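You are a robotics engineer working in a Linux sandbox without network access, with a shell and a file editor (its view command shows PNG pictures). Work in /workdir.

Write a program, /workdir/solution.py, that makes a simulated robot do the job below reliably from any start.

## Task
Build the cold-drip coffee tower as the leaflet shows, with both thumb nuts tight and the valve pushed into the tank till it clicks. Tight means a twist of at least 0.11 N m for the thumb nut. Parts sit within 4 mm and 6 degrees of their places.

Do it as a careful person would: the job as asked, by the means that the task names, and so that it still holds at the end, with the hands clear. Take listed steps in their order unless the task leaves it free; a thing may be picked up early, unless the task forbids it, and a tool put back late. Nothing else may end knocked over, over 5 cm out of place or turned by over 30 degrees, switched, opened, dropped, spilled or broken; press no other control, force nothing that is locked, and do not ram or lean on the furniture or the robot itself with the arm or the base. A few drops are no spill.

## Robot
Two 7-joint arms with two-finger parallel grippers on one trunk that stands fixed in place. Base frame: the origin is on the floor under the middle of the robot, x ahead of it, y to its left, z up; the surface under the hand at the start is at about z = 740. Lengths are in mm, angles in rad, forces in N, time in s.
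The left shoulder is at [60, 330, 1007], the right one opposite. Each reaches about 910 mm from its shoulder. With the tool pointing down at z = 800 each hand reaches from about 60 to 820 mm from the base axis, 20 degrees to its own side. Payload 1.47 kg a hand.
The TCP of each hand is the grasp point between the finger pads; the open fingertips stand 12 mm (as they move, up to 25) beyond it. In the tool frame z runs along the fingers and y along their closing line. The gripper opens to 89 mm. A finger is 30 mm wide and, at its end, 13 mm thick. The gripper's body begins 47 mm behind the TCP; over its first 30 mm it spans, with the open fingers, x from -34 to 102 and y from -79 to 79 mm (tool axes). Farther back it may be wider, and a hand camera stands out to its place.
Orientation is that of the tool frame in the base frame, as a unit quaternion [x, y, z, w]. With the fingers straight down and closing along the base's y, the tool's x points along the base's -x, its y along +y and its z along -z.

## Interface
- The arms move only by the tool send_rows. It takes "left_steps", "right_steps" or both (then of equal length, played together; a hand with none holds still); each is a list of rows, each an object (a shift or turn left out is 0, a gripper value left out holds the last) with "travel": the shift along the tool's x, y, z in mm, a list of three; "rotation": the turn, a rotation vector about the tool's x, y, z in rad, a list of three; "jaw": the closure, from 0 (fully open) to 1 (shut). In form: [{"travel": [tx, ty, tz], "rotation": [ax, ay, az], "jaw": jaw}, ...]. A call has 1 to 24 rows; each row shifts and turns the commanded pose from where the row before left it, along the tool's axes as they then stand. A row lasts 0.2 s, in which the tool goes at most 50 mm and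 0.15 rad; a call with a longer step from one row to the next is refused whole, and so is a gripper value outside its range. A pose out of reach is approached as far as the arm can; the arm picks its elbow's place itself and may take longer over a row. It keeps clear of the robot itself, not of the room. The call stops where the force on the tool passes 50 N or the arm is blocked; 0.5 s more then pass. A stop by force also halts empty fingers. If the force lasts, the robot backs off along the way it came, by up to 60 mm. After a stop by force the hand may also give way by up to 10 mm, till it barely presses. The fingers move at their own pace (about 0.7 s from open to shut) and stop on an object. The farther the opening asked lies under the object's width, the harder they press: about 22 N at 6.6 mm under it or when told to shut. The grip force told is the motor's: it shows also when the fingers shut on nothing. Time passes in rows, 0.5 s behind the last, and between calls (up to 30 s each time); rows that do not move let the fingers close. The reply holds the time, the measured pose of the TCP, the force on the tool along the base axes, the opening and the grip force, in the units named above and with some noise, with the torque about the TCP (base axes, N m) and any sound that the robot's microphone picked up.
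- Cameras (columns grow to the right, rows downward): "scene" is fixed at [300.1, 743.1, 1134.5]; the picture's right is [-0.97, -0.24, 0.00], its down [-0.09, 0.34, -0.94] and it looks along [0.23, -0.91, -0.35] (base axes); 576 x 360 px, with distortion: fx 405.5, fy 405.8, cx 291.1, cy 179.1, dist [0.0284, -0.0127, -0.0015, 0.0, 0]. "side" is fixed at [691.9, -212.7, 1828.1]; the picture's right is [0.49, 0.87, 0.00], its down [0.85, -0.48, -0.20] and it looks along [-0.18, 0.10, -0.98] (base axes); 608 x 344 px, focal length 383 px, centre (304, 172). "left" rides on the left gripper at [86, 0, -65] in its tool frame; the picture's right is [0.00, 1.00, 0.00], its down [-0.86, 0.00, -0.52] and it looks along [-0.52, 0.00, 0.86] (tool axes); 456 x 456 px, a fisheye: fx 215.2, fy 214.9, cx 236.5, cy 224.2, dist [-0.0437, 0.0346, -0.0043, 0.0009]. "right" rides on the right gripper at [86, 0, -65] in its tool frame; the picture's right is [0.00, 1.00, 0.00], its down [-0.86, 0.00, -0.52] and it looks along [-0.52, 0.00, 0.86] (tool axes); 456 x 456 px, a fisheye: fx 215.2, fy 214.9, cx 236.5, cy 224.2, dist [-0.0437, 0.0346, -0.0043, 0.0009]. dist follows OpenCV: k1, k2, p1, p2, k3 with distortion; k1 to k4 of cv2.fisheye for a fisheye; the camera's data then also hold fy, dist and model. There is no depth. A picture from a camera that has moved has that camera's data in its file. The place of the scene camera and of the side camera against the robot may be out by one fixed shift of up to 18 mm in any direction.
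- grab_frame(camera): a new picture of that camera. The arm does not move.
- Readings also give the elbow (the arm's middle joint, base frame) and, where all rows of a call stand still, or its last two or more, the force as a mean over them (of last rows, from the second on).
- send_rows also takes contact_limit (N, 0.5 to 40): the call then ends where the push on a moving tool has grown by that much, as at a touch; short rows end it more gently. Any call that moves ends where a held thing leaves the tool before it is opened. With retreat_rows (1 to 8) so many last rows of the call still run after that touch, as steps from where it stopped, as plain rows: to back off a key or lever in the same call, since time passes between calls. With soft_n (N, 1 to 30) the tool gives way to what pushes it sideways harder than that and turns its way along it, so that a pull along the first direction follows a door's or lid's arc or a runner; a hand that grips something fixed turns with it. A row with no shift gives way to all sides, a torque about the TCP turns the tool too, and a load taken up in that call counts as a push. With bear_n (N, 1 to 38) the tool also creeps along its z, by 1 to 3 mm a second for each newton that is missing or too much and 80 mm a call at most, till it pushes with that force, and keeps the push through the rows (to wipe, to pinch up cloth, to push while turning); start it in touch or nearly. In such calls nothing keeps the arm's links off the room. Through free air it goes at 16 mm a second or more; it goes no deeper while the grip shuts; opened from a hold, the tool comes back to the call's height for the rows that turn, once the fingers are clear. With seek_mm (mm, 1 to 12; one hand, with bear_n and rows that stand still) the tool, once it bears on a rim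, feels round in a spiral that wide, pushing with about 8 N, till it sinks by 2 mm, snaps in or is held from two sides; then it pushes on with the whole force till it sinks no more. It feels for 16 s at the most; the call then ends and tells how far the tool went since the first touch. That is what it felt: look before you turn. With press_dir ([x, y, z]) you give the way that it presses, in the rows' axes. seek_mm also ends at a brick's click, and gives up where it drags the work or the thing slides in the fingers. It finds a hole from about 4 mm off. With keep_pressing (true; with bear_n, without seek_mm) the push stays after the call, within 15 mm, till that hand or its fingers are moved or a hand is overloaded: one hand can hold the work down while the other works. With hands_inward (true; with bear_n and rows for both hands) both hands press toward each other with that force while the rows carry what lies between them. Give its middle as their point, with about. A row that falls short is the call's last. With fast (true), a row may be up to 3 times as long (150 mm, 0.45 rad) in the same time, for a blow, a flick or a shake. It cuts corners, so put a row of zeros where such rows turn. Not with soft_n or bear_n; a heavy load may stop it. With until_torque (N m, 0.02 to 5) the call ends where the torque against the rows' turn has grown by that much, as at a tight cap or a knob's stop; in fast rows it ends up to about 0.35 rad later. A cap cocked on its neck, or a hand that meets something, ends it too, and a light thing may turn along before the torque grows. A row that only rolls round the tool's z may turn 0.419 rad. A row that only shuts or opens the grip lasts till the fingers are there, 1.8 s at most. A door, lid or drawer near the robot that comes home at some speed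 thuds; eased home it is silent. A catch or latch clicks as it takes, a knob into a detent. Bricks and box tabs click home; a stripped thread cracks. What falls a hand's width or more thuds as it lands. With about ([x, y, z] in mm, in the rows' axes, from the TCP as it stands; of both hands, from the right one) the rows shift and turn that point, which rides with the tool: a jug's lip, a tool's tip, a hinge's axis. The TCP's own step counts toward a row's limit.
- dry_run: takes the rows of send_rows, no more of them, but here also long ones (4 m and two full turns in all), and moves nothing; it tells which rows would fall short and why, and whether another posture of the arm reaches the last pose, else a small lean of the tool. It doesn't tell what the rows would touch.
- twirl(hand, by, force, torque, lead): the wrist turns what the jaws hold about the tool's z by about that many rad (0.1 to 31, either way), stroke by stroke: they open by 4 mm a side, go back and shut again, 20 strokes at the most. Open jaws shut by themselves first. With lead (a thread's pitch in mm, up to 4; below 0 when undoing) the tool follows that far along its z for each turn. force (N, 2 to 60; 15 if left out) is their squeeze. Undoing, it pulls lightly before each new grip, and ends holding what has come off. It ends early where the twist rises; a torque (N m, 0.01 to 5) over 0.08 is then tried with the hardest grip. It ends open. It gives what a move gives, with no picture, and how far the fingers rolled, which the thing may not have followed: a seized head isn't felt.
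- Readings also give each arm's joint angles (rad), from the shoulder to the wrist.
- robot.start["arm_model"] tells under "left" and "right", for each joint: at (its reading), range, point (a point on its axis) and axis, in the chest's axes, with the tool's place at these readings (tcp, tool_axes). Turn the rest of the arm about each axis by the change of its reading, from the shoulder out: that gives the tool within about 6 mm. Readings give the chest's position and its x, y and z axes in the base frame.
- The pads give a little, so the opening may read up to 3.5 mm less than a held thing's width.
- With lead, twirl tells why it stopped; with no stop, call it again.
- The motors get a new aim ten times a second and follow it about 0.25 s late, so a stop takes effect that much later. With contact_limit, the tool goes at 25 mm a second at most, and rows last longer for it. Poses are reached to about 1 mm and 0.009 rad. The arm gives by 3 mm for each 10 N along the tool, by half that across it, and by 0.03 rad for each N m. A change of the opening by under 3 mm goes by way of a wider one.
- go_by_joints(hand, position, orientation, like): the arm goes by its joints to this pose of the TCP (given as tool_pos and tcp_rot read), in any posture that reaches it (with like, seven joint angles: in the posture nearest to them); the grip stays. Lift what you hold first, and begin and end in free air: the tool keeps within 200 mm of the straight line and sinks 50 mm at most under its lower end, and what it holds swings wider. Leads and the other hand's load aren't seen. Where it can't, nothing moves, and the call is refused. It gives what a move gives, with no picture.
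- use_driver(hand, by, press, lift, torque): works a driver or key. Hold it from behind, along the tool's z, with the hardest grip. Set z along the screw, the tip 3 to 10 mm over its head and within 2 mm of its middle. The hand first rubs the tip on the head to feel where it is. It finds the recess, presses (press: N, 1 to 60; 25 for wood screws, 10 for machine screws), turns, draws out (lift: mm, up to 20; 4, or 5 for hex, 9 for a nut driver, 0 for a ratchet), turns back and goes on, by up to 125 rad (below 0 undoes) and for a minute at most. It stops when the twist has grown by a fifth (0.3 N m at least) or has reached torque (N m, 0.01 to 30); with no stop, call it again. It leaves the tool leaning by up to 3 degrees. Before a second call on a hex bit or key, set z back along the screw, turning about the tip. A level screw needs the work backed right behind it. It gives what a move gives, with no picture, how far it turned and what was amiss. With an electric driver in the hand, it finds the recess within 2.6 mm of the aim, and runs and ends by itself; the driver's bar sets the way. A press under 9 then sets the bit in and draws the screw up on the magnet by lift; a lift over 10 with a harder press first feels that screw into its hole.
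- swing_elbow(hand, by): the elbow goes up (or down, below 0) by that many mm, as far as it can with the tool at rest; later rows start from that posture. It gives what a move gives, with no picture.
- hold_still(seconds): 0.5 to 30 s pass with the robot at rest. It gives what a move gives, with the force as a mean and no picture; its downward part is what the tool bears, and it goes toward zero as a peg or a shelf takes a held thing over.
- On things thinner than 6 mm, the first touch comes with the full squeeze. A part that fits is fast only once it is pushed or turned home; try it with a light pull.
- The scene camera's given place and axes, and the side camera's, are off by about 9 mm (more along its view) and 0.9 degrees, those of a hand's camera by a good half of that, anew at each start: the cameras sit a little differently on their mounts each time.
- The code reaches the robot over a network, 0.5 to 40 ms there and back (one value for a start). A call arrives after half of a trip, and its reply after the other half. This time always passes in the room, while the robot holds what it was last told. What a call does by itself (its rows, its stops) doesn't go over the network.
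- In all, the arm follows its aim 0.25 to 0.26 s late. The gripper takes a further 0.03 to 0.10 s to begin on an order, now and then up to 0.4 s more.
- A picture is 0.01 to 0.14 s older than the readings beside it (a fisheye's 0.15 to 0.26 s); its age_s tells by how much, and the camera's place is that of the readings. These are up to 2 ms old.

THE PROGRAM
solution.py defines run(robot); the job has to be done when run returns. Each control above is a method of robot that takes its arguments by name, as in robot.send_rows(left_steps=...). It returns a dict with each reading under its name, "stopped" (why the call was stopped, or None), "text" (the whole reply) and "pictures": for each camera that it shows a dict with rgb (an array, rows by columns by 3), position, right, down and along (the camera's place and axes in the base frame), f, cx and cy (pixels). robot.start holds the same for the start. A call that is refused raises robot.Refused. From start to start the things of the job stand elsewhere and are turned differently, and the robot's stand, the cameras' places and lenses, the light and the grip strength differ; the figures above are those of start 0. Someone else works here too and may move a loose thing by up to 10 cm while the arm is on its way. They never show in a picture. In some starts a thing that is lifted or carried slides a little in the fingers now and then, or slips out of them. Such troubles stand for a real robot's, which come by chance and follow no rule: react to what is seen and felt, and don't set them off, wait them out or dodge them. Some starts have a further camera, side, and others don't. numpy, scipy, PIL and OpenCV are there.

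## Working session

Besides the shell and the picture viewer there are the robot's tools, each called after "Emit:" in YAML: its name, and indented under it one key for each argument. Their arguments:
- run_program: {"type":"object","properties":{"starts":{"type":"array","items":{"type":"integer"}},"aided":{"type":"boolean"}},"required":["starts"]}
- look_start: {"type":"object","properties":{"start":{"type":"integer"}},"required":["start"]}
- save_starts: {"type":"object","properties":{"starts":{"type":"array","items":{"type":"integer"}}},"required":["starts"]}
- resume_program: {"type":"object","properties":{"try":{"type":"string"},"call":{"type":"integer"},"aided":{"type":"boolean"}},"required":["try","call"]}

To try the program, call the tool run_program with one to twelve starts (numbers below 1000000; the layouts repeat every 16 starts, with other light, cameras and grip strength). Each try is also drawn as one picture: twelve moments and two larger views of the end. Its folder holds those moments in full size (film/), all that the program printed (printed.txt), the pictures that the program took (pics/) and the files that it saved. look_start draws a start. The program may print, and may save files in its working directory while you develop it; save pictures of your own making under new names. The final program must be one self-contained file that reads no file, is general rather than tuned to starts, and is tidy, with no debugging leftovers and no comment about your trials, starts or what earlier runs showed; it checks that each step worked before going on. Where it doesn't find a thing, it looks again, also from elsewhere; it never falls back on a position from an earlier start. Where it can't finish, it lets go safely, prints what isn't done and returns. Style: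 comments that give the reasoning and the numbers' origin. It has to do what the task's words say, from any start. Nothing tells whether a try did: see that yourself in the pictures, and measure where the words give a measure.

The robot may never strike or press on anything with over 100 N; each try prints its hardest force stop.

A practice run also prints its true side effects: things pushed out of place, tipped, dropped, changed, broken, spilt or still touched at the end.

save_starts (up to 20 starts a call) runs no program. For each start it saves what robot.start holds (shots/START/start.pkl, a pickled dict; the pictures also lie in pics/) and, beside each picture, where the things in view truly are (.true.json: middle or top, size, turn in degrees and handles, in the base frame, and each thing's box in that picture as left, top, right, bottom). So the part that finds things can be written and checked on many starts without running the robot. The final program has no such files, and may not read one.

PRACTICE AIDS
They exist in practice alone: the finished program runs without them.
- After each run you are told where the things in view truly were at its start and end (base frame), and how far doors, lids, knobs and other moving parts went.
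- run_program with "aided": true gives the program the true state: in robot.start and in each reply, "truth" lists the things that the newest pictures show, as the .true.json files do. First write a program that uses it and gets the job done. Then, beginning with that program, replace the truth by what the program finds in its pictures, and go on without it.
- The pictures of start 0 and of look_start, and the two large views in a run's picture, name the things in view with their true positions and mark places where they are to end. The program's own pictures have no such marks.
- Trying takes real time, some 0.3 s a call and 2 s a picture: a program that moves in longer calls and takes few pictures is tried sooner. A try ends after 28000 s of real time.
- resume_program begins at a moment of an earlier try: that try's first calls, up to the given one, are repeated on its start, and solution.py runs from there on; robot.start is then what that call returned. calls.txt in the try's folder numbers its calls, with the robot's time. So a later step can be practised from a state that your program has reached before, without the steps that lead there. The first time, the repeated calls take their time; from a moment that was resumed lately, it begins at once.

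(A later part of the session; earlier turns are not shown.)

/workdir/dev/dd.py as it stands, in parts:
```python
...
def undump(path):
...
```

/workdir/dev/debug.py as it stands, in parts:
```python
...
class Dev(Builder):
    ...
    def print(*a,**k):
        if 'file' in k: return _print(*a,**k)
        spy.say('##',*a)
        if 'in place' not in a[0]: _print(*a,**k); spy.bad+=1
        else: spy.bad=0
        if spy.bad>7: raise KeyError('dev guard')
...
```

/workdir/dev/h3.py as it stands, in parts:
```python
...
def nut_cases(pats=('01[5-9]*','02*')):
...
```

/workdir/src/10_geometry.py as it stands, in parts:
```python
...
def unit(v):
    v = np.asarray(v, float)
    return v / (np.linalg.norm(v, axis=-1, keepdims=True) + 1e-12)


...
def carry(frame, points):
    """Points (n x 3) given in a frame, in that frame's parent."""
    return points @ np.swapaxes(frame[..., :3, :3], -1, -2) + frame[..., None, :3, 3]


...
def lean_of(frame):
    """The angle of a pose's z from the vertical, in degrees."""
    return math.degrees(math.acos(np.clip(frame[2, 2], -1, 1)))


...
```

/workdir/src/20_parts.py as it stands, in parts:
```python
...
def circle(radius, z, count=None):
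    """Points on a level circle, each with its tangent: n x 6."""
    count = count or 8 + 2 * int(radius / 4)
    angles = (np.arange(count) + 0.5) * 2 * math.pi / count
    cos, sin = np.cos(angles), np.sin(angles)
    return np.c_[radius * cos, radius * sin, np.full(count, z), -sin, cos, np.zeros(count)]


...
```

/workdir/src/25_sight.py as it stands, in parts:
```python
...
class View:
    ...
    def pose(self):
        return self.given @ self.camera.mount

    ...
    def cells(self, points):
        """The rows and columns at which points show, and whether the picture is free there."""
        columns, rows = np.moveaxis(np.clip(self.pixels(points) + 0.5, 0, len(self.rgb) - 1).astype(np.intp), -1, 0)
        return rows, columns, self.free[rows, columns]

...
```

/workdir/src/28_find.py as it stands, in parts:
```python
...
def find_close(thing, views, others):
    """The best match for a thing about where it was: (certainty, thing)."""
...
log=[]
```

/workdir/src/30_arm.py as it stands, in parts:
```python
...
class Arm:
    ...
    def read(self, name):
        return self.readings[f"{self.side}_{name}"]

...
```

```bash
cd /workdir; cat dev/debug.py dev/mk.sh dev/lg.sh dev/ed.py dev/dd.py; cat dev/h3.py dev/g6.py; ls runs | tail -20; df -h /workdir | tail -1
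```

```text
# ======================= development only
import pickle,time,os,sys,traceback
np.set_printoptions(precision=1,suppress=True,linewidth=200)
cv2.setNumThreads(1)
NAMES={'drip stand':STAND,'small carafe':CARAFE,'oak shelf':OAK_SHELF,'grounds chamber':CHAMBER,'filter disc':FILTER,'drip spreader':SPREADER,'black shelf':BLACK_SHELF,'thumb nut':NUT,'water tank':TANK,'drip valve':VALVE,'tank lid':LID,'glassware board':GLASS_BOARD,'shelf board':SHELF_BOARD,'tower leaflet':LEAFLET,'scrap tray':TRAY}
KN={k:n for n,k in NAMES.items()}
class Spy:
    def __init__(s,r,n0=0): s.r=r; s.start=r.start; s.Refused=r.Refused; s.n=n0; s.truth=[]; s.t=0; s.bad=0; s.views=[]; s.out=open('log.txt','w')
    def __getattr__(s,name):
        def f(**k):
            rep=getattr(s.r,name)(**k); s.n+=1; s.t=rep.get('time_s',s.t)
            if rep.get('truth'): s.truth=rep['truth']
            if name=='grab_frame': s.pic=rep['pictures'][k['camera']]
            for l in rep['text'].split('\n'):
                if l.startswith(('heard','fingers rolled')) or l.startswith('stopped') and 'contact_limit' not in k: s.say('   ',name,l[:150])
            if name=='go_by_joints': s.say('    adopt')
            return rep
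        return f
    def say(s,*a): print('%d %.0f'%(s.n,s.t),*a,file=s.out,flush=True)
def terr(spy,kind,frame):
    c=[t for t in spy.truth if NAMES.get(t['name']) is kind]
    if not c: return '?'
    m=frame[:3,:3]@kind.middle+frame[:3,3]; t=min(c,key=lambda t:np.linalg.norm(m-t['centre']))
    s='err %s tilt %.0f/%d'%(m-t['centre'],lean_of(frame),t['tilt'])
    if not kind.round: s+=' yaw %.1f'%((math.degrees(heading_of(frame))-t['yaw']+45)%90-45)
    return s
def things_of(b): return [(KN.get(t.kind),t.pose) for t in b.world.things]
class Dev(Builder):
    def dump(s,tag,views,**k):
        s.nd=getattr(s,'nd',0)+1
        pickle.dump(dict(tag=tag,views=[v.raw for v in views],things=things_of(s),tower=[s.world.things.index(t) for t in s.tower if t in s.world.things],**k),open('d%03d_%s.pkl'%(s.nd,tag),'wb'))
    def view(s,arm):
        v=super().view(arm); p=dict(s.robot.pic); p['rgb']=cv2.imencode('.png',p['rgb'])[1]
        v.raw=dict(pic=p,tool=v.tool,gap=v.gap,side=arm.side,mount=v.camera.mount,white=v.camera.white,truth=s.robot.truth,load=arm.load and (KN[arm.load.kind],arm.grip))
        s.robot.views.append(v); return v
    def travel(s,arm,target,posture):
        try: super().travel(arm,target,posture)
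        finally:
            if np.abs(arm.joints-posture)[3:].max()>.5 or sweep(arm.tool,target)>7: s.robot.say('    astray',arm.side,np.array2string(arm.joints,precision=2),np.array2string(posture,precision=2),'%.1f'%sweep(arm.tool,target))
    def survey(s):
        if RESUME: return
        super().survey(); s.dump('survey',s.robot.views); T={}
        for v in s.robot.views:
            for t in v.raw['truth']: T[t['name'],round(t['centre'][0]/8),round(t['centre'][1]/8)]=t
        s.robot.truth=list(T.values()); s.robot.views.clear()
        for t in s.world.things: s.robot.say('survey',t.kind.name,t.middle.round(),terr(s.robot,t.kind,t.pose))
    def confirm(s,thing,views):
        s.dump('confirm',views,i=s.world.things.index(thing)); log.clear(); r=super().confirm(thing,views)
        s.robot.say('  confirm',r,len(views),[(round(float(m),2),round(lean_of(x.pose))) for m,x in log if m],terr(s.robot,thing.kind,thing.pose)); return r
    def strays(s,views):
        r=super().strays(views)
        for t in r: s.robot.say('  stray',t.kind.name,terr(s.robot,t.kind,t.pose))
        return r
    def find_again(s,thing,views=()):
        s.robot.views.clear(); old=things_of(s); i=s.world.things.index(thing)
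        try: super().find_again(thing,views)
        finally: s.dump('again',list(views)+s.robot.views,old=old,i=i)
        s.robot.say('  found again',thing.kind.name,thing.middle.round(),terr(s.robot,thing.kind,thing.pose))
    def check_grip(s,arm,views):
        s.dump('grip',views); g=arm.grip; super().check_grip(arm,views); k=arm.load.kind
        m=lambda G:G[:3,:3]@k.middle+G[:3,3]
        s.robot.say('  grip change',m(arm.grip)-m(g),np.degrees(turn_between(g,arm.grip)),'c %.2f'%certainty(Thing(k,arm.grip),[v.from_hand() for v in views],[]),terr(s.robot,k,arm.tool@arm.grip),'| prior',terr(s.robot,k,arm.tool@g))
    def check_tower(s,arm,views,host):
        s.dump('tower',views,i=s.world.things.index(host)); n=s.robot.n; r=super().check_tower(arm,views,host)
        s.robot.say('  tower',r,len(views),'RING' if s.robot.n>n else '','c %.2f'%max(certainty(t,views,s.world.things,False) for t in s.tower),terr(s.robot,STAND,s.tower[0].pose),'| host',terr(s.robot,host.kind,host.pose)); return r
    def grasp(s,v,part):
        h=v.hold; s.robot.say('  grasp',v.arm.side,'slant %.0f'%math.degrees(math.atan2(-h[0,2],-h[2,2])),'roll %.0f'%math.degrees(math.asin(h[1,2])),'hold',h[:3,3],'cost %.1f'%v.cost,v.arm.joints)
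        super().grasp(v,part); s.robot.say('  held gap',v.arm.gap)
    def set_down(s,arm,places):
        s.robot.say('  set down',places[0][:3,3]); super().set_down(arm,places)
    def let_go(s,v):
        s.robot.say('  let go: off plan',(v.arm.tool-v.tool)[:3,3],'pokes',getattr(v.arm,'pokes',[])); v.arm.pokes=[]; super().let_go(v)
    def feel_grip(s,v,step):
        g=v.arm.grip; super().feel_grip(v,step); s.robot.say('  felt grip',(v.arm.grip-g)[:3,3],v.arm.pokes); v.arm.pokes=[]
    def check_seat(s,arm,step,part,height):
        s.marks=[]; s.robot.views.clear()
        try: super().check_seat(arm,step,part,height)
        finally: s.robot.say('  seat',np.array2string(np.array(s.marks),precision=2),terr(s.robot,part.kind,part.pose),'z %.1f'%(part.pose[2,3]-TABLE),'cpu %.0f'%time.process_time())
    def tighten(s,step,nut):
        s.checkpoint('tighten')
        try: super().tighten(step,nut)
        finally: s.robot.say('  nut',terr(s.robot,NUT,nut.pose),'z %.1f'%(nut.pose[2,3]-TABLE))
    def checkpoint(s,name):
        s.robot.say('==',name); s.robot.views.clear()
        pickle.dump(dict(things=things_of(s),tower=[s.world.things.index(t) for t in s.tower],done=len(s.done),front=s.world.front,parked=[a.side for a in s.parked],
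            cams=[(s.cameras[a].mount,s.cameras[a].white) for a in s.arms]),open('state%d.pkl'%s.robot.n,'wb'))
    def bring_in_reach(s):
        s.checkpoint('reach'); super().bring_in_reach()
    def mount(s,step):
        s.checkpoint(step.kind.name); return super().mount(step)
_play=Arm.play
def play(s,poses,**o):
    r=_play(s,poses,**o)
    if s.load and 'contact_limit' in o: s.pokes=getattr(s,'pokes',[])+[round(float((s.tool@s.grip)[2,3]-TABLE),1)]
    return r
Arm.play=play
_print=print
def run(robot):
    global print
    spy=Spy(robot,RESUME[1] if RESUME else 0); t0=time.time()
    def print(*a,**k):
        if 'file' in k: return _print(*a,**k)
        spy.say('##',*a)
        if 'in place' not in a[0]: _print(*a,**k); spy.bad+=1
        else: spy.bad=0
        if spy.bad>7: raise KeyError('dev guard')
    b=Dev(spy)
    try:
        if RESUME:
            st=pickle.load(open('/workdir/runs/%s/state%d.pkl'%RESUME[:2],'rb'))
            b.world.things=[Thing(NAMES[n],p) for n,p in st['things']]; b.tower=[b.world.things[i] for i in st['tower']]; b.done=list(STEPS[:st['done']]); b.world.front=st['front']
            b.parked={a for a in b.arms if a.side in st['parked']}
            for a,(m,w) in zip(b.arms,st['cams']): b.cameras[a].mount,b.cameras[a].white=m,w
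            for step in STEPS[st['done']:RESUME[2]]:
                if step in STEPS[:2]: b.persist(b.bring_in_reach)
                b.persist(b.carry_out,step)
                b.done.append(step)
        else: b.build()
    except (Setback,robot.Refused) as e: print('Giving up: %s'%e); spy.say(traceback.format_exc())
    except Exception: _print(traceback.format_exc()[-700:]); spy.say(traceback.format_exc()); return
    b.finish(); _print('sim %.0f real %.0f cpu %.0f'%(spy.t,time.time()-t0,time.process_time()))
# usage: mk.sh [final | "('run',call,laststep)"]
cd /workdir
if [ "$1" = final ]; then cat src/*.py > solution.py; else (cat src/*.py; echo "RESUME=${1:-None}"; cat dev/debug.py) > solution.py; fi
python -c "import ast;ast.parse(open('solution.py').read())" && wc -l solution.py
for s in "$@"; do echo "=== $s"; grep -v -e '^  File' -e '^    ' -e ' survey ' -e 'is in place' -e '^Trace' -e '^$' -e '^Setback' /workdir/runs/$s/log.txt | uniq | cut -c1-190; done
import re
def sub(f,a,b,n=1):
    p='/workdir/'+(f if '/' in f else 'src/'+f); s=open(p).read()
    assert s.count(a)>=1,(f,a[:60])
    assert n!=1 or s.count(a)==1,('many',f,a[:60])
    open(p,'w').write(s.replace(a,b))
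def cut(f,a,b,new):
    "replaces from the start of a up to the start of b"
    p='/workdir/'+(f if '/' in f else 'src/'+f); s=open(p).read()
    i=s.index(a); j=s.index(b,i) if b else len(s)
    open(p,'w').write(s[:i]+new+s[j:])
"loads dumps of the dev build"
exec(open('/workdir/dev/t14.py').read().split("if __name__")[0])
def undump(path):
    d=pickle.load(open(path if path[0]=='/' else '/workdir/runs/'+path,'rb')); cams={}; views=[]
    for r in d['views']:
        p=dict(r['pic']); p['rgb']=cv2.imdecode(p['rgb'],1)
        cam=cams.setdefault(r['side'],Camera(p))
        if r['white'] is not None: cam.mount,cam.white=r['mount'],r['white']
        v=View(cam,p,r['tool'],r['gap']); v.truth=r['truth']; v.side=r['side']; v.load=r['load'] and Thing(NAMES[r['load'][0]],r['load'][1]); views.append(v)
    for v in views: v.develop(v.load)
    things=[Thing(NAMES[n],p) for n,p in d['things'] if n]
    return d,views,things
def sheet(name,rows):
    save(name,np.vstack([np.hstack(r) for r in rows]))
exec(open("/workdir/dev/g6.py").read().rsplit("if __name__",1)[0])
def nut_cases(pats=('01[5-9]*','02*')):
    out=[]
    for f in sorted(f for p in pats for f in glob.glob('/workdir/runs/%s/d*_confirm.pkl'%p)):
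        d=pickle.load(open(f,'rb')); n,P=d['things'][d['i']]
        if n!='thumb nut': continue
        c=[t for v in d['views'] for t in v['truth'] if t['name']==n]
        if not c: continue
        t=min(c,key=lambda t:np.linalg.norm(P[:3,3]-t['centre']))
        if np.linalg.norm(P[:3,:3]@NUT.middle+P[:3,3]-t['centre'])<12: out.append((f,t))
    return out
if __name__=='__main__':
    C=nut_cases(); print(len(C)); rows=[]
    for f,t in C:
        if t['tilt']>60: print(f[14:],t)
    pick=[c for c in C if c[1]['tilt']>150][:2]+[c for c in C if c[1]['tilt']<5][:2]+[c for c in C if 80<c[1]['tilt']<100][::2][:6]
    for f,t in pick:
        d,views,things=undump(f); rows.append([draw(v,[],np.array(t['centre'],float),22,200) for v in views[:3]])
    sheet('a',[a+b for a,b in zip(rows[::2],rows[1::2])])
exec(open("/workdir/dev/g1.py").read().rsplit("if __name__",1)[0])
def terr(th,views):
    c=[t for v in views for t in v.truth if NAMES.get(t['name']) is th.kind]
    if not c: return None,0
    t=min(c,key=lambda t:np.linalg.norm(th.middle-t['centre'])); return th.middle-t['centre'],t['tilt']
if __name__=='__main__':
  R={}; n={}
  for f in sorted(f for p in sys.argv[1:] for f in glob.glob('/workdir/runs/%s/d*_confirm.pkl'%p)):
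    d=pickle.load(open(f,'rb')); key=f[:-17],d['things'][d['i']][0]; n[key]=n.get(key,0)+1
    if n[key]>6: continue
    d,views,things=undump(f); th=things[d['i']]; e0,_=terr(th,views)
    if e0 is None: continue
    log.clear(); t0=time.time(); m,s=find_close(th,views,[t for t in things if t is not th]); e,tilt=terr(s,views); e=np.linalg.norm(e); a=abs(lean_of(s.pose)-tilt)
    there=np.linalg.norm(e0)<12
    if there and (e>1.8 or a>3 or m<.28) or not there and m>.2: print(f[14:33],th.kind.name,'there' if there else 'gone','m %.2f e %.1f tilt %.0f/%d'%(m,e,lean_of(s.pose),tilt),[(round(float(m),2),round(lean_of(x.pose))) for m,x in log])
    if there: R.setdefault(th.kind.name,[]).append((m,e,a,time.time()-t0))
  for k,r in R.items(): r=np.array(r); print('%-16s'%k,len(r),'m %.2f-%.2f e %.1f/%.1f t %.1f'%(r[:,0].min(),r[:,0].max(),r[:,1].mean(),r[:,1].max(),r[:,3].mean()))
021_start25
021_start26
022_start16
022_start18
022_start19
022_start23
022_start25
022_start26
023_start17
023_start20
023_start21
023_start22
023_start24
023_start27
023_start28
023_start29
023_start30
023_start31
023_start35
023_start41
/dev/vda        252G  5.4G   76G   7% /
```

```bash
cd /workdir; cat dev/t14.py dev/g1.py | head -120; export OMP_NUM_THREADS=1 OPENBLAS_NUM_THREADS=1; python dev/h3.py | cut -c1-220
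```

```text
exec(open('/workdir/dev/data.py').read())
def err(th,T):
    c=[x for x in T if x.kind is th.kind]; 
    if not c: return 999,0,None
    if th.kind.round:
        # truth gives the middle of the bounding box
        p=carry(th.pose,th.kind.skin); m=th.middle
        t=min(c,key=lambda x:np.linalg.norm(m-x.t['centre'])); return np.linalg.norm(m-t.t['centre']),lean_of(th.pose)-t.t['tilt'],t
    t=c[0]; d=np.degrees(heading_of(th.pose)-heading_of(t.pose)); per=360 if th.kind in(GLASS_BOARD,LEAFLET) else 180
    return apart(th.pose,t.pose),(d+per/2)%per-per/2,t
def draw(v,things,target,half=60,size=240):
    c=v.pose[:3,3]; a=unit(target-c); r=unit(np.cross(a,UP+[1e-3,0,0])); d=np.cross(a,r); D=np.linalg.norm(target-c)
    g=(np.arange(size)-size/2+.5)*2*half/size
    uv=v.pixels(target+g[None,:,None]*r+g[:,None,None]*d).astype(np.float32); im=cv2.remap(np.clip(v.rgb/v.camera.white*200,0,255).astype(np.uint8),uv,None,cv2.INTER_CUBIC)
    for th in things:
        e=carry(inverse(th.pose),c[None]); o,sh=th.kind.outline(e[None]); ok=sh[0]&~th.kind.hides(o[0,:,:3],e)
        for p in carry(th.pose,o[0,ok,:3])-c:
            p=p*D/(p@a); cv2.circle(im,(int((p@r/half+1)*size/2),int((p@d/half+1)*size/2)),1,(0,255,0),-1)
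    return im
if __name__=='__main__':
  for i in map(int,sys.argv[1:]):
    f=SURVEYS[i]; cams,views=load(f); T=true_things(views); found=[]; area=(240,-720,960,640); out=[]
    if f.split('/')[3][-2:] in ('20','28'): views=views[:18]
    for k in (GLASS_BOARD,SHELF_BOARD,STAND,OAK_SHELF,BLACK_SHELF,LEAFLET,TRAY,VALVE,NUT,NUT,CHAMBER,CARAFE,TANK,LID,SPREADER,FILTER):
        t0=time.time(); log.clear(); 
        th=find(k,[v for v in views if v.tag=='high' or k.round],found,area if k.round else (area[0],-720,1000,720))
        if not th: out.append((k.name,f,0,0,999,0,0,0,9)); continue
        found.append(th); c=[m for m,x in log if x is th][0]; col=likeness(k,th.pose[None],best_views(th,views,found),found[:-1])[1][0]
        false=max([0]+[m for m,x in log if err(x,T)[0]>40])
        out.append((k.name,f,time.time()-t0,c,*err(th,T)[:2],false,col,max([0]+[m/c for m,x in log if err(x,T)[0]<40 and abs(err(x,T)[1])>10])))
        if k is SHELF_BOARD:
            P=np.vstack([carry(t.pose,t.kind.skin) for t in found]); area=(P[:,0].min()-50,P[:,1].min()-130,P[:,0].max()+130,P[:,1].max()+130)
    pickle.dump(out,open(f'/tmp/ev{i}.pkl','wb'))
exec(open('/workdir/dev/dd.py').read())
def grips():
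    out=[]
    for f in sorted(glob.glob('/workdir/runs/0[2-9]*/d*_grip.pkl')):
        d=pickle.load(open(f,'rb')); r=d['views'][0]
        if r.get('load'):
            k=NAMES[r['load'][0]]; P=r['tool']@r['load'][1]; m=P[:3,:3]@k.middle+P[:3,3]
            c=[t for t in r['truth'] if NAMES.get(t['name']) is k]
            if c:
                t=min(c,key=lambda t:np.linalg.norm(m-t['centre'])); e=r['tool'][:3,:3].T@(m-t['centre'])
                out.append((f,k,e,lean_of(P)-t['tilt']))
    return out
def crop(v,th,size=420,dots=True):
    p=v.pixels(carry(th.pose,th.kind.skin)); c=(p.min(0)+p.max(0))/2; h=(p.max(0)-p.min(0)).max()/2+12
    g=(np.arange(size)-size/2+.5)*2*h/size; uv=np.dstack(np.meshgrid(g+c[0],g+c[1])).astype(np.float32)
    im=cv2.remap(np.clip(v.rgb/v.camera.white*210,0,255).astype(np.uint8),uv,None,cv2.INTER_CUBIC)
    e=carry(inverse(th.pose),v.pose[None,:3,3]); o,sh=th.kind.outline(e[None]); ok=sh[0]&~th.kind.hides(o[0,:,:3],e)
    P=carry(th.pose,o[0,ok,:3]); fr=v.cells(P)[2]
    for q,f in zip(v.pixels(P),fr):
        if dots: cv2.circle(im,tuple(int(x) for x in (q-c)/(2*h)*size+size/2),1,(0,255,0) if f else (255,0,255),-1)
    return im
if __name__=='__main__':
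    G=grips(); rows=[]
    for name in sys.argv[1:]:
        g=[x for x in G if name in x[1].name and np.linalg.norm(x[2])<1.5][:3]; row=[]
        for i,(f,k,e,a) in enumerate((g*3)[:3]):
            print(f,e); d,views,things=undump(f); v=views[i%len(views)]; row.append(crop(v.from_hand(),v.load))
        rows.append(row)
    sheet('a',rows)
79
021_start16/d029_confirm.pkl {'name': 'thumb nut', 'centre': [599.0, 260.0, 752.0], 'size': [25.0, 25.0, 18.0], 'yaw': 171.0, 'tilt': 90, 'foot_top_z': [737.0, 767.0]}
021_start16/d030_confirm.pkl {'name': 'thumb nut', 'centre': [599.0, 260.0, 752.0], 'size': [25.0, 25.0, 18.0], 'yaw': 171.0, 'tilt': 90, 'foot_top_z': [737.0, 767.0]}
021_start19/d034_confirm.pkl {'name': 'thumb nut', 'centre': [509.0, 303.0, 753.0], 'size': [25.0, 25.0, 18.0], 'yaw': -169.0, 'tilt': 90, 'foot_top_z': [736.0, 769.0]}
021_start19/d035_confirm.pkl {'name': 'thumb nut', 'centre': [509.0, 303.0, 753.0], 'size': [25.0, 25.0, 18.0], 'yaw': -169.0, 'tilt': 90, 'foot_top_z': [736.0, 769.0]}
022_start16/d033_confirm.pkl {'name': 'thumb nut', 'centre': [599.0, 260.0, 752.0], 'size': [25.0, 25.0, 18.0], 'yaw': 171.0, 'tilt': 90, 'foot_top_z': [737.0, 767.0]}
022_start19/d034_confirm.pkl {'name': 'thumb nut', 'centre': [509.0, 303.0, 753.0], 'size': [25.0, 25.0, 18.0], 'yaw': -169.0, 'tilt': 90, 'foot_top_z': [736.0, 769.0]}
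022_start19/d035_confirm.pkl {'name': 'thumb nut', 'centre': [509.0, 303.0, 753.0], 'size': [25.0, 25.0, 18.0], 'yaw': -169.0, 'tilt': 90, 'foot_top_z': [736.0, 769.0]}
023_start20/d044_confirm.pkl {'name': 'thumb nut', 'centre': [544.0, 52.0, 757.0], 'size': [25.0, 25.0, 18.0], 'yaw': 58.0, 'tilt': 180, 'foot_top_z': [748.0, 766.0]}
023_start20/d045_confirm.pkl {'name': 'thumb nut', 'centre': [544.0, 52.0, 757.0], 'size': [25.0, 25.0, 18.0], 'yaw': 58.0, 'tilt': 180, 'foot_top_z': [748.0, 766.0]}
023_start20/d049_confirm.pkl {'name': 'thumb nut', 'centre': [537.0, 41.0, 757.0], 'size': [25.0, 25.0, 18.0], 'yaw': 73.0, 'tilt': 180, 'foot_top_z': [748.0, 766.0]}
023_start20/d051_confirm.pkl {'name': 'thumb nut', 'centre': [537.0, 41.0, 757.0], 'size': [25.0, 25.0, 18.0], 'yaw': 73.0, 'tilt': 180, 'foot_top_z': [748.0, 766.0]}
023_start20/d055_confirm.pkl {'name': 'thumb nut', 'centre': [537.0, 46.0, 757.0], 'size': [25.0, 25.0, 18.0], 'yaw': -14.0, 'tilt': 180, 'foot_top_z': [748.0, 766.0]}
023_start20/d057_confirm.pkl {'name': 'thumb nut', 'centre': [595.0, 32.0, 761.0], 'size': [25.0, 25.0, 18.0], 'yaw': -92.0, 'tilt': 90, 'foot_top_z': [743.0, 778.0]}
023_start22/d032_confirm.pkl {'name': 'thumb nut', 'centre': [342.0, 36.0, 752.0], 'size': [25.0, 25.0, 18.0], 'yaw': -81.0, 'tilt': 90, 'foot_top_z': [734.0, 770.0]}
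023_start35/d029_confirm.pkl {'name': 'thumb nut', 'centre': [509.0, 303.0, 753.0], 'size': [25.0, 25.0, 18.0], 'yaw': -169.0, 'tilt': 90, 'foot_top_z': [736.0, 769.0]}
023_start35/d030_confirm.pkl {'name': 'thumb nut', 'centre': [513.0, 304.0, 753.0], 'size': [25.0, 25.0, 18.0], 'yaw': -169.0, 'tilt': 90, 'foot_top_z': [739.0, 766.0]}
023_start35/d031_confirm.pkl {'name': 'thumb nut', 'centre': [513.0, 304.0, 753.0], 'size': [25.0, 25.0, 18.0], 'yaw': -169.0, 'tilt': 90, 'foot_top_z': [739.0, 766.0]}
023_start35/d038_confirm.pkl {'name': 'thumb nut', 'centre': [453.0, 201.0, 761.0], 'size': [25.0, 25.0, 18.0], 'yaw': 152.0, 'tilt': 90, 'foot_top_z': [743.0, 778.0]}
023_start35/d042_confirm.pkl {'name': 'thumb nut', 'centre': [451.0, 200.0, 761.0], 'size': [25.0, 25.0, 18.0], 'yaw': 152.0, 'tilt': 90, 'foot_top_z': [743.0, 778.0]}
023_start35/d044_confirm.pkl {'name': 'thumb nut', 'centre': [451.0, 200.0, 761.0], 'size': [25.0, 25.0, 18.0], 'yaw': 152.0, 'tilt': 90, 'foot_top_z': [743.0, 778.0]}
023_start35/d046_confirm.pkl {'name': 'thumb nut', 'centre': [451.0, 200.0, 761.0], 'size': [25.0, 25.0, 18.0], 'yaw': 152.0, 'tilt': 90, 'foot_top_z': [743.0, 778.0]}
023_start41/d034_confirm.pkl {'name': 'thumb nut', 'centre': [495.0, 126.0, 761.0], 'size': [25.0, 25.0, 18.0], 'yaw': 3.0, 'tilt': 90, 'foot_top_z': [747.0, 774.0]}
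```

```bash
cd /workdir; cat dev/data.py | head -40; ls -la /tmp/a.png /workdir/a.png 2>/dev/null; grep -n "def save" -A4 dev/*.py | head
```

```text
"loads the src modules and the survey data"
import sys,pickle,glob,time,os
for f in sorted(glob.glob('/workdir/src/*.py')): exec(compile(open(f).read(),f,'exec'))
cv2.setNumThreads(1)
np.set_printoptions(precision=2,suppress=True,linewidth=200)
def save(n,rgb,gain=1.0): cv2.imwrite('/workdir/view/'+n+'.png',np.clip(rgb[...,::-1]*gain,0,255).astype(np.uint8))
SURVEYS=sorted(glob.glob('/workdir/runs/01[34]*/survey.pkl'))
NAMES={'drip stand':STAND,'small carafe':CARAFE,'oak shelf':OAK_SHELF,'grounds chamber':CHAMBER,'filter disc':FILTER,'drip spreader':SPREADER,'black shelf':BLACK_SHELF,'thumb nut':NUT,'water tank':TANK,'drip valve':VALVE,'tank lid':LID,'glassware board':GLASS_BOARD,'shelf board':SHELF_BOARD,'tower leaflet':LEAFLET,'scrap tray':TRAY}
def views_of(log):
    cams={}; views=[]
    for r in log:
        s=r.get('side') or list(r['pictures'])[0]; p=r['pictures'][s]; rd=r['readings']
        if s not in cams: cams[s]=Camera(p)
        v=View(cams[s],p,pose(rd[s+'_tool_pos'],Rotation.from_quat(rd[s+'_tcp_rot']).as_rotvec()),rd[s+'_finger_gap']); v.tag=r.get('tag'); v.truth=r['truth']; v.side=s; views.append(v)
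    return cams,views
def true_thing(t):
    k=NAMES[t['name']]; a=math.radians(t['yaw'])
    if k is LEAFLET:
        T=pose([*t['centre'][:2],740],[0,0,a])@pose([0,-96.5,0],[math.pi/3,0,0])
    else: T=pose([*t['centre'][:2],t['foot_top_z'][0]],[0,0,a+(math.pi/2 if k in (GLASS_BOARD,SHELF_BOARD,TRAY) else 0)])
    th=Thing(k,T); th.t=t; return th
def true_things(views):
    out={}
    for v in views:
        for t in v.truth:
            if t['name'] not in NAMES: continue
            key=t['name'] if t['name']!='thumb nut' else (round(t['centre'][0]/8),round(t['centre'][1]/8))
            out.setdefault(key,true_thing(t))
    return list(out.values())
def load(path,tags='good'):
    if tags=='good' and not os.path.exists(path+'.calgood'): tags=None
    c=path+'.cal%s'%(tags or '')
    log=pickle.load(open(path,'rb'))['log'] if path.endswith('.pkl') else [pickle.load(open(f,'rb')) for f in sorted(glob.glob(path+'/snap_*.pkl'))]
    cams,views=views_of(log)
    if not os.path.exists(c):
        for s,cam in cams.items(): cam.calibrate([v for v in views if v.side==s and (tags is None or v.tag==tags)])
        pickle.dump({s:(cam.mount,cam.white) for s,cam in cams.items()},open(c,'wb'))
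    for s,x in pickle.load(open(c,'rb')).items(): cams[s].mount,cams[s].white=x
    for v in views: v.develop()
    return cams,views
dev/cam.py:30:def save(n,rgb,gain=1.0): cv2.imwrite('/workdir/view/'+n+'.png',np.clip(rgb[...,::-1]*gain,0,255).astype(np.uint8))
--
dev/data.py:6:def save(n,rgb,gain=1.0): cv2.imwrite('/workdir/view/'+n+'.png',np.clip(rgb[...,::-1]*gain,0,255).astype(np.uint8))
dev/data.py-7-SURVEYS=sorted(glob.glob('/workdir/runs/01[34]*/survey.pkl'))
dev/data.py-8-NAMES={'drip stand':STAND,'small carafe':CARAFE,'oak shelf':OAK_SHELF,'grounds chamber':CHAMBER,'filter disc':FILTER,'drip spreader':SPREADER,'black shelf':BLACK_SHELF,'thumb nut':NUT,'water tank':TANK,'drip valve':VALVE,'tank lid':LID,'glassware board':GLASS_BOARD,'shelf board':SHELF_BOARD,'tower leaflet':LEAFLET,'scrap tray':TRAY}
dev/data.py-9-def views_of(log):
dev/data.py-10-    cams={}; views=[]
```

View /workdir/view/a.png

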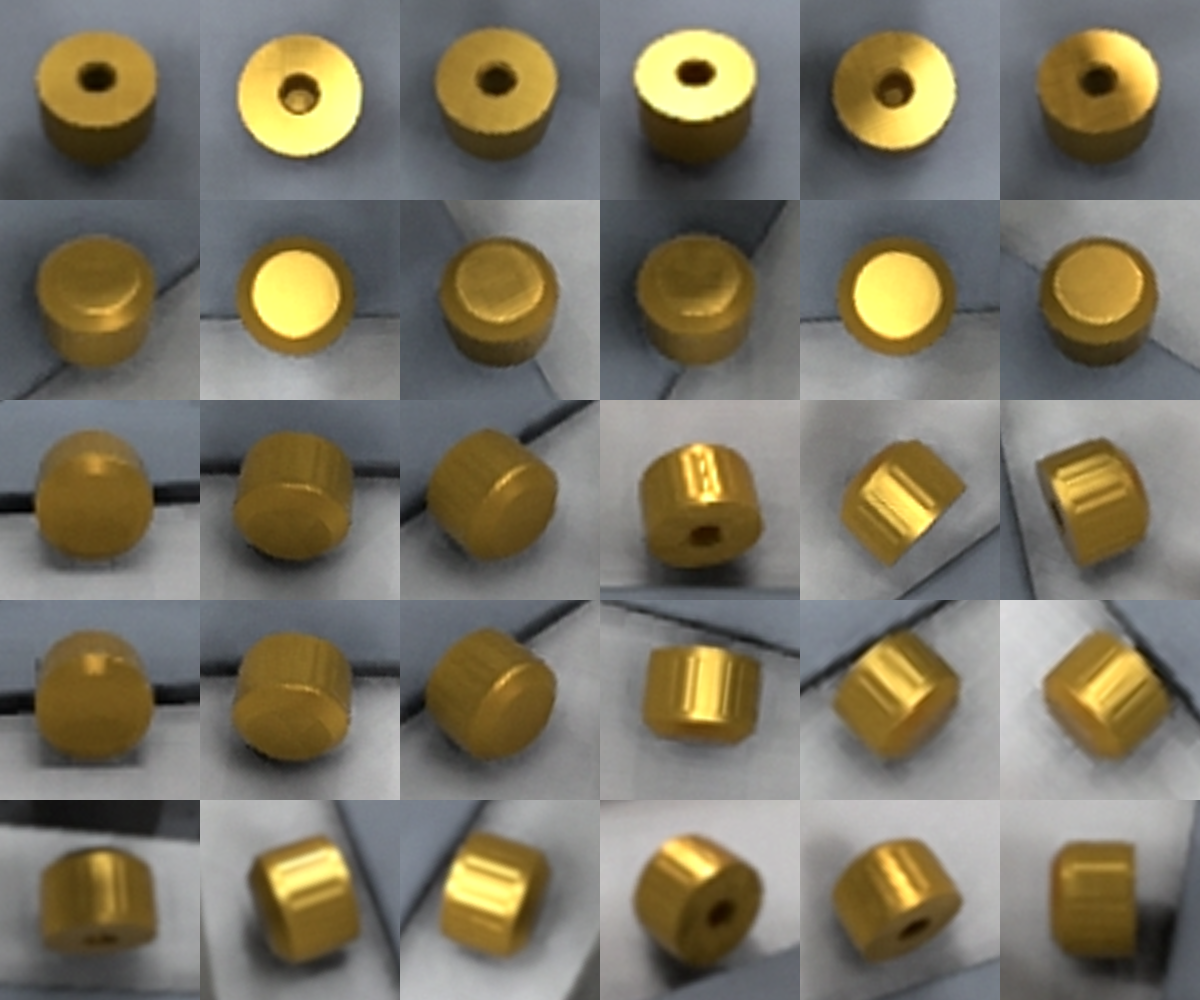

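```bash
cd /workdir; export OMP_NUM_THREADS=1 OPENBLAS_NUM_THREADS=1; cat > dev/h4.py <<'E'
exec(open("/workdir/dev/h3.py").read().rsplit("if __name__",1)[0])
def faces(nut,views):
    out=[]
    for v in views:
        for z,up in (0,-1),(18.2,1):
            c=carry(nut.pose,np.array([[0,0,z]]))[0]; facing=up*unit(v.pose[:3,3]-c)@nut.pose[:3,2]
            if facing>0.15:
                b=[]
                for r in (2,6):
                    rows,cols,free=v.cells(carry(nut.pose,circle(r,z)[:,:3])); b.append(v.rgb[rows,cols,0].astype(float))
                out.append((up,round(float(facing),2),round(float(np.percentile(b[0],25)/np.percentile(b[1],25)),2)))
    return out
if __name__=='__main__':
    for f,t in nut_cases():
        d,views,things=undump(f); th=things[d['i']]; log.clear(); m,s=find_close(th,views,[x for x in things if x is not th])
        print(f[14:33],t['tilt'],'%.0f m %.2f e %.1f'%(lean_of(s.pose),m,np.linalg.norm(s.middle-t['centre'])),faces(s,views),[(round(float(m),2),round(lean_of(x.pose))) for m,x in log] if t['tilt']>40 else '')
E
python dev/h4.py | cut -c1-200
```

```text
021_start16/d026_co 0 0 m 0.46 e 0.6 [(1, 0.83, 0.98), (1, 0.99, 1.1), (1, 0.89, 1.01)] 
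021_start16/d027_co 0 2 m 0.48 e 1.3 [(1, 0.84, 0.99), (1, 0.99, 1.09), (1, 0.9, 1.07)] 
021_start16/d029_co 90 89 m 0.39 e 2.1 [(1, 0.9, 1.06), (1, 0.59, 1.09), (1, 0.52, 1.07)] [(0.3, 0), (0.36, 90)]
021_start16/d030_co 90 89 m 0.53 e 1.8 [(1, 0.46, 1.07)] [(0.39, 0), (0.51, 90)]
021_start16/d035_co 0 0 m 0.51 e 0.7 [(1, 0.95, 1.05), (1, 0.98, 1.06), (1, 0.88, 1.05)] 
021_start16/d037_co 0 0 m 0.47 e 0.4 [(1, 0.95, 1.02), (1, 0.98, 1.05), (1, 0.88, 1.06)] 
021_start16/d039_co 0 0 m 0.48 e 0.5 [(1, 0.95, 1.05), (1, 0.98, 1.05), (1, 0.88, 1.05)] 
021_start16/d041_co 0 0 m 0.51 e 0.6 [(1, 0.95, 1.05), (1, 0.98, 1.05), (1, 0.88, 1.03)] 
021_start16/d042_co 0 0 m 0.49 e 0.6 [(1, 0.92, 1.01), (1, 0.73, 1.01), (1, 0.72, 1.01)] 
021_start16/d043_co 0 0 m 0.45 e 0.8 [(1, 0.83, 0.97), (1, 0.99, 0.98), (1, 0.86, 1.05)] 
021_start19/d029_co 0 0 m 0.47 e 0.8 [(1, 0.8, 1.0), (1, 0.98, 1.08), (1, 0.88, 0.96)] 
021_start19/d034_co 90 90 m 0.35 e 0.5 [(-1, 0.52, 0.51)] [(0.27, 0), (0.35, 90)]
021_start19/d035_co 90 90 m 0.53 e 0.5 [(1, 0.2, 1.02), (1, 0.21, 0.94)] [(0.4, 0), (0.49, 90)]
021_start19/d039_co 0 4 m 0.23 e 4.5 [(1, 0.79, 1.02), (1, 0.99, 1.39), (1, 0.85, 1.06)] 
021_start23/d047_co 0 0 m 0.49 e 0.8 [(1, 0.78, 1.0), (1, 0.97, 1.02), (1, 0.85, 1.06)] 
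021_start23/d052_co 0 0 m 0.49 e 0.7 [(1, 0.79, 1.04), (1, 0.98, 0.87), (1, 0.87, 1.05)] 
021_start23/d054_co 0 0 m 0.48 e 0.7 [(1, 0.79, 0.99), (1, 0.8, 0.99), (1, 0.71, 1.04)] 
021_start26/d030_co 21 22 m 0.44 e 1.5 [(1, 0.78, 1.08), (1, 0.99, 1.04), (1, 0.86, 1.01)] 
021_start26/d035_co 30 30 m 0.45 e 1.3 [(1, 0.81, 1.0), (1, 0.88, 1.02), (1, 0.86, 1.04)] 
022_start16/d028_co 0 0 m 0.47 e 0.5 [(1, 0.82, 0.99), (1, 0.99, 1.04), (1, 0.89, 1.01)] 
022_start16/d033_co 90 88 m 0.35 e 2.4 [(1, 0.91, 1.03), (1, 0.62, 1.1), (1, 0.52, 1.06)] [(0.26, 0), (0.33, 89)]
022_start16/d035_co 0 0 m 0.51 e 1.2 [(1, 0.79, 1.0), (1, 0.98, 1.05), (1, 0.87, 1.05)] 
022_start18/d028_co 0 0 m 0.53 e 0.7 [(1, 0.78, 1.08), (1, 0.98, 1.06), (1, 0.87, 1.01)] 
022_start18/d034_co 0 0 m 0.51 e 1.1 [(1, 0.79, 1.05), (1, 0.98, 1.15), (1, 0.87, 1.06)] 
022_start19/d029_co 0 0 m 0.43 e 1.1 [(1, 0.8, 1.0), (1, 0.98, 1.07), (1, 0.88, 1.01)] 
022_start19/d034_co 90 90 m 0.31 e 0.7 [(-1, 0.53, 0.49)] [(0.26, 0), (0.31, 90), (0.29, 9), (0.28, 18), (0.3, 90), (0.32, 92), (0.25, 151)]
022_start19/d035_co 90 89 m 0.52 e 0.6 [(1, 0.23, 0.99), (1, 0.23, 0.95)] [(0.4, 18), (0.48, 89)]
022_start23/d029_co 0 0 m 0.44 e 1.1 [(1, 0.79, 1.09), (1, 0.98, 0.97), (1, 0.88, 1.12)] 
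022_start23/d031_co 0 0 m 0.50 e 1.0 [(1, 0.8, 1.08), (1, 0.98, 1.06), (1, 0.86, 1.05)] 
022_start23/d036_co 0 0 m 0.46 e 0.8 [(1, 0.81, 1.07), (1, 0.99, 1.02), (1, 0.88, 1.06)] 
022_start26/d030_co 21 21 m 0.48 e 1.5 [(1, 0.78, 1.07), (1, 0.99, 1.0), (1, 0.86, 0.98)] 
022_start26/d035_co 30 30 m 0.46 e 1.0 [(1, 0.81, 0.99), (1, 0.88, 1.02), (1, 0.86, 1.04)] 
023_start17/d043_co 0 0 m 0.48 e 0.6 [(1, 0.77, 0.99), (1, 0.98, 1.05), (1, 0.86, 1.25)] 
023_start17/d048_co 0 0 m 0.51 e 1.2 [(1, 0.79, 1.1), (1, 0.98, 1.03), (1, 0.87, 1.02)] 
023_start17/d050_co 0 0 m 0.46 e 0.3 [(1, 0.78, 0.99), (1, 0.99, 1.0), (1, 0.86, 1.05)] 
023_start20/d035_co 0 0 m 0.48 e 1.4 [(1, 0.8, 1.06), (1, 0.98, 1.05), (1, 0.87, 1.03)] 
023_start20/d037_co 0 0 m 0.48 e 0.9 [(1, 0.78, 0.99), (1, 0.98, 0.96), (1, 0.85, 1.05)] 
023_start20/d039_co 0 0 m 0.48 e 0.2 [(1, 0.79, 1.08), (1, 0.98, 1.07), (1, 0.87, 0.97)] 
023_start20/d044_co 180 5 m 0.31 e 3.0 [(1, 0.83, 0.17), (1, 0.98, 0.26), (1, 0.9, 0.23)] [(0.28, 0), (0.23, 91), (0.36, 5), (0.34, 2), (0.32, 176), (0.32, 178)]
023_start20/d045_co 180 3 m 0.38 e 3.7 [(1, 0.76, 0.19), (1, 0.97, 0.41), (1, 0.85, 0.3)] [(0.28, 0), (0.24, 90)]
023_start20/d049_co 180 176 m 0.32 e 0.4 [(-1, 0.84, 0.13), (-1, 0.99, 0.61), (-1, 0.87, 0.32)] [(0.25, 0), (0.23, 91), (0.36, 3), (0.37, 10), (0.29, 172), (0.38, 176)]
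023_start20/d051_co 180 1 m 0.36 e 3.1 [(1, 0.79, 0.28), (1, 0.98, 0.44), (1, 0.86, 0.38)] [(0.34, 0), (0.25, 93)]
023_start20/d055_co 180 1 m 0.35 e 3.0 [(1, 0.79, 0.46), (1, 0.98, 0.3), (1, 0.87, 0.3)] [(0.32, 0)]
023_start20/d057_co 90 91 m 0.55 e 1.2 [(1, 0.34, 1.02), (1, 0.53, 1.04), (1, 0.33, 1.11)] [(0.4, 0), (0.52, 91)]
023_start21/d031_co 0 0 m 0.46 e 0.7 [(1, 0.79, 0.99), (1, 0.98, 0.93), (1, 0.87, 1.19)] 
023_start21/d036_co 26 28 m 0.51 e 1.7 [(1, 0.82, 1.01), (1, 0.88, 1.0), (1, 0.81, 0.98)] 
023_start22/d027_co 0 0 m 0.53 e 0.8 [(1, 0.82, 1.03), (1, 0.88, 1.04), (1, 0.89, 1.0)] 
023_start22/d032_co 90 90 m 0.32 e 0.6 [(-1, 0.27, 0.75)] [(0.3, 0), (0.24, 88), (0.31, 8), (0.3, 27), (0.28, 133), (0.23, 165), (0.2, 177)]
023_start24/d027_co 0 0 m 0.47 e 0.7 [(1, 0.8, 1.0), (1, 0.98, 1.04), (1, 0.87, 1.39)] 
023_start24/d032_co 27 26 m 0.50 e 1.0 [(1, 0.77, 1.02), (1, 0.98, 1.1), (1, 0.86, 1.01)] 
023_start27/d030_co 0 0 m 0.50 e 0.9 [(1, 0.79, 0.99), (1, 0.98, 1.05), (1, 0.86, 1.06)] 
023_start27/d035_co 0 0 m 0.50 e 1.4 [(1, 0.79, 1.0), (1, 0.98, 1.12), (1, 0.87, 1.12)] 
023_start27/d037_co 0 0 m 0.49 e 0.5 [(1, 0.79, 0.99), (1, 0.98, 1.05), (1, 0.86, 1.02)] 
023_start28/d027_co 0 0 m 0.49 e 0.5 [(1, 0.8, 0.99), (1, 0.88, 1.09), (1, 0.88, 1.05)] 
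023_start28/d032_co 0 0 m 0.45 e 1.9 [(1, 0.81, 1.09), (1, 0.99, 1.03), (1, 0.87, 1.04)] 
023_start30/d029_co 0 0 m 0.44 e 0.6 [(1, 0.78, 1.01), (1, 0.98, 0.9), (1, 0.86, 1.02)] 
023_start30/d034_co 0 0 m 0.46 e 0.6 [(1, 0.79, 0.98), (1, 0.98, 1.05), (1, 0.86, 1.01)] 
023_start30/d035_co 0 0 m 0.46 e 0.7 [(1, 0.79, 0.98), (1, 0.98, 1.05), (1, 0.86, 1.02)] 
023_start30/d036_co 0 0 m 0.44 e 0.8 [(1, 0.79, 1.01), (1, 0.99, 1.05), (1, 0.87, 1.02)] 
023_start30/d037_co 0 0 m 0.43 e 0.6 [(1, 0.79, 1.0), (1, 0.98, 1.06), (1, 0.87, 1.01)] 
023_start30/d038_co 0 0 m 0.44 e 0.5 [(1, 0.79, 1.0), (1, 0.98, 1.06), (1, 0.86, 1.0)] 
023_start30/d039_co 0 0 m 0.43 e 0.7 [(1, 0.8, 1.0), (1, 0.99, 1.06), (1, 0.86, 1.0)] 
023_start30/d040_co 0 0 m 0.45 e 0.5 [(1, 0.79, 1.0), (1, 0.98, 1.08), (1, 0.87, 1.0)] 
023_start30/d041_co 0 0 m 0.45 e 0.8 [(1, 0.79, 0.98), (1, 0.98, 1.06), (1, 0.86, 1.0)] 
023_start31/d027_co 0 0 m 0.48 e 0.9 [(1, 0.77, 0.99), (1, 0.98, 1.02), (1, 0.86, 1.01)] 
023_start31/d032_co 0 0 m 0.50 e 1.0 [(1, 0.81, 1.07), (1, 0.89, 0.99), (1, 0.86, 1.03)] 
023_start31/d034_co 0 0 m 0.47 e 0.9 [(1, 0.78, 1.0), (1, 0.98, 1.04), (1, 0.86, 1.02)] 
023_start35/d027_co 0 0 m 0.52 e 0.9 [(1, 0.79, 1.11), (1, 0.98, 0.93), (1, 0.87, 0.99)] 
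023_start35/d029_co 90 20 m 0.36 e 1.1 [(1, 0.81, 1.41), (1, 0.82, 1.03), (1, 0.99, 1.4)] [(0.3, 20), (0.35, 93)]
023_start35/d030_co 90 90 m 0.44 e 1.6 [(-1, 0.6, 0.42), (-1, 0.33, 0.43)] [(0.33, 0), (0.44, 90)]
023_start35/d031_co 90 89 m 0.57 e 2.6 [(1, 0.21, 0.96), (1, 0.19, 0.95)] [(0.35, 0), (0.55, 89)]
023_start35/d033_co 0 0 m 0.43 e 1.5 [(1, 0.79, 1.0), (1, 0.98, 1.1), (1, 0.87, 1.02)] 
023_start35/d038_co 90 92 m 0.48 e 3.0 [(1, 0.38, 0.93), (1, 0.58, 0.93), (1, 0.47, 1.06)] [(0.37, 0), (0.47, 90)]
023_start35/d042_co 90 91 m 0.51 e 1.0 [(-1, 0.4, 0.66), (-1, 0.6, 0.45), (-1, 0.51, 0.48)] [(0.34, 0), (0.51, 91)]
023_start35/d044_co 90 91 m 0.42 e 1.9 [(1, 0.41, 1.05)] [(0.34, 0), (0.42, 91)]
023_start35/d046_co 90 91 m 0.43 e 1.7 [(1, 0.31, 1.05), (-1, 0.22, 0.81)] [(0.33, 0), (0.43, 91)]
023_start41/d027_co 0 0 m 0.48 e 0.7 [(1, 0.77, 0.99), (1, 0.97, 1.03), (1, 0.85, 0.99)] 
023_start41/d032_co 0 0 m 0.49 e 0.9 [(1, 0.77, 0.99), (1, 0.97, 1.05), (1, 0.85, 1.22)] 
023_start41/d034_co 90 90 m 0.48 e 1.2 [(-1, 0.36, 0.72), (-1, 0.18, 0.94)] [(0.36, 0), (0.45, 90)]
```

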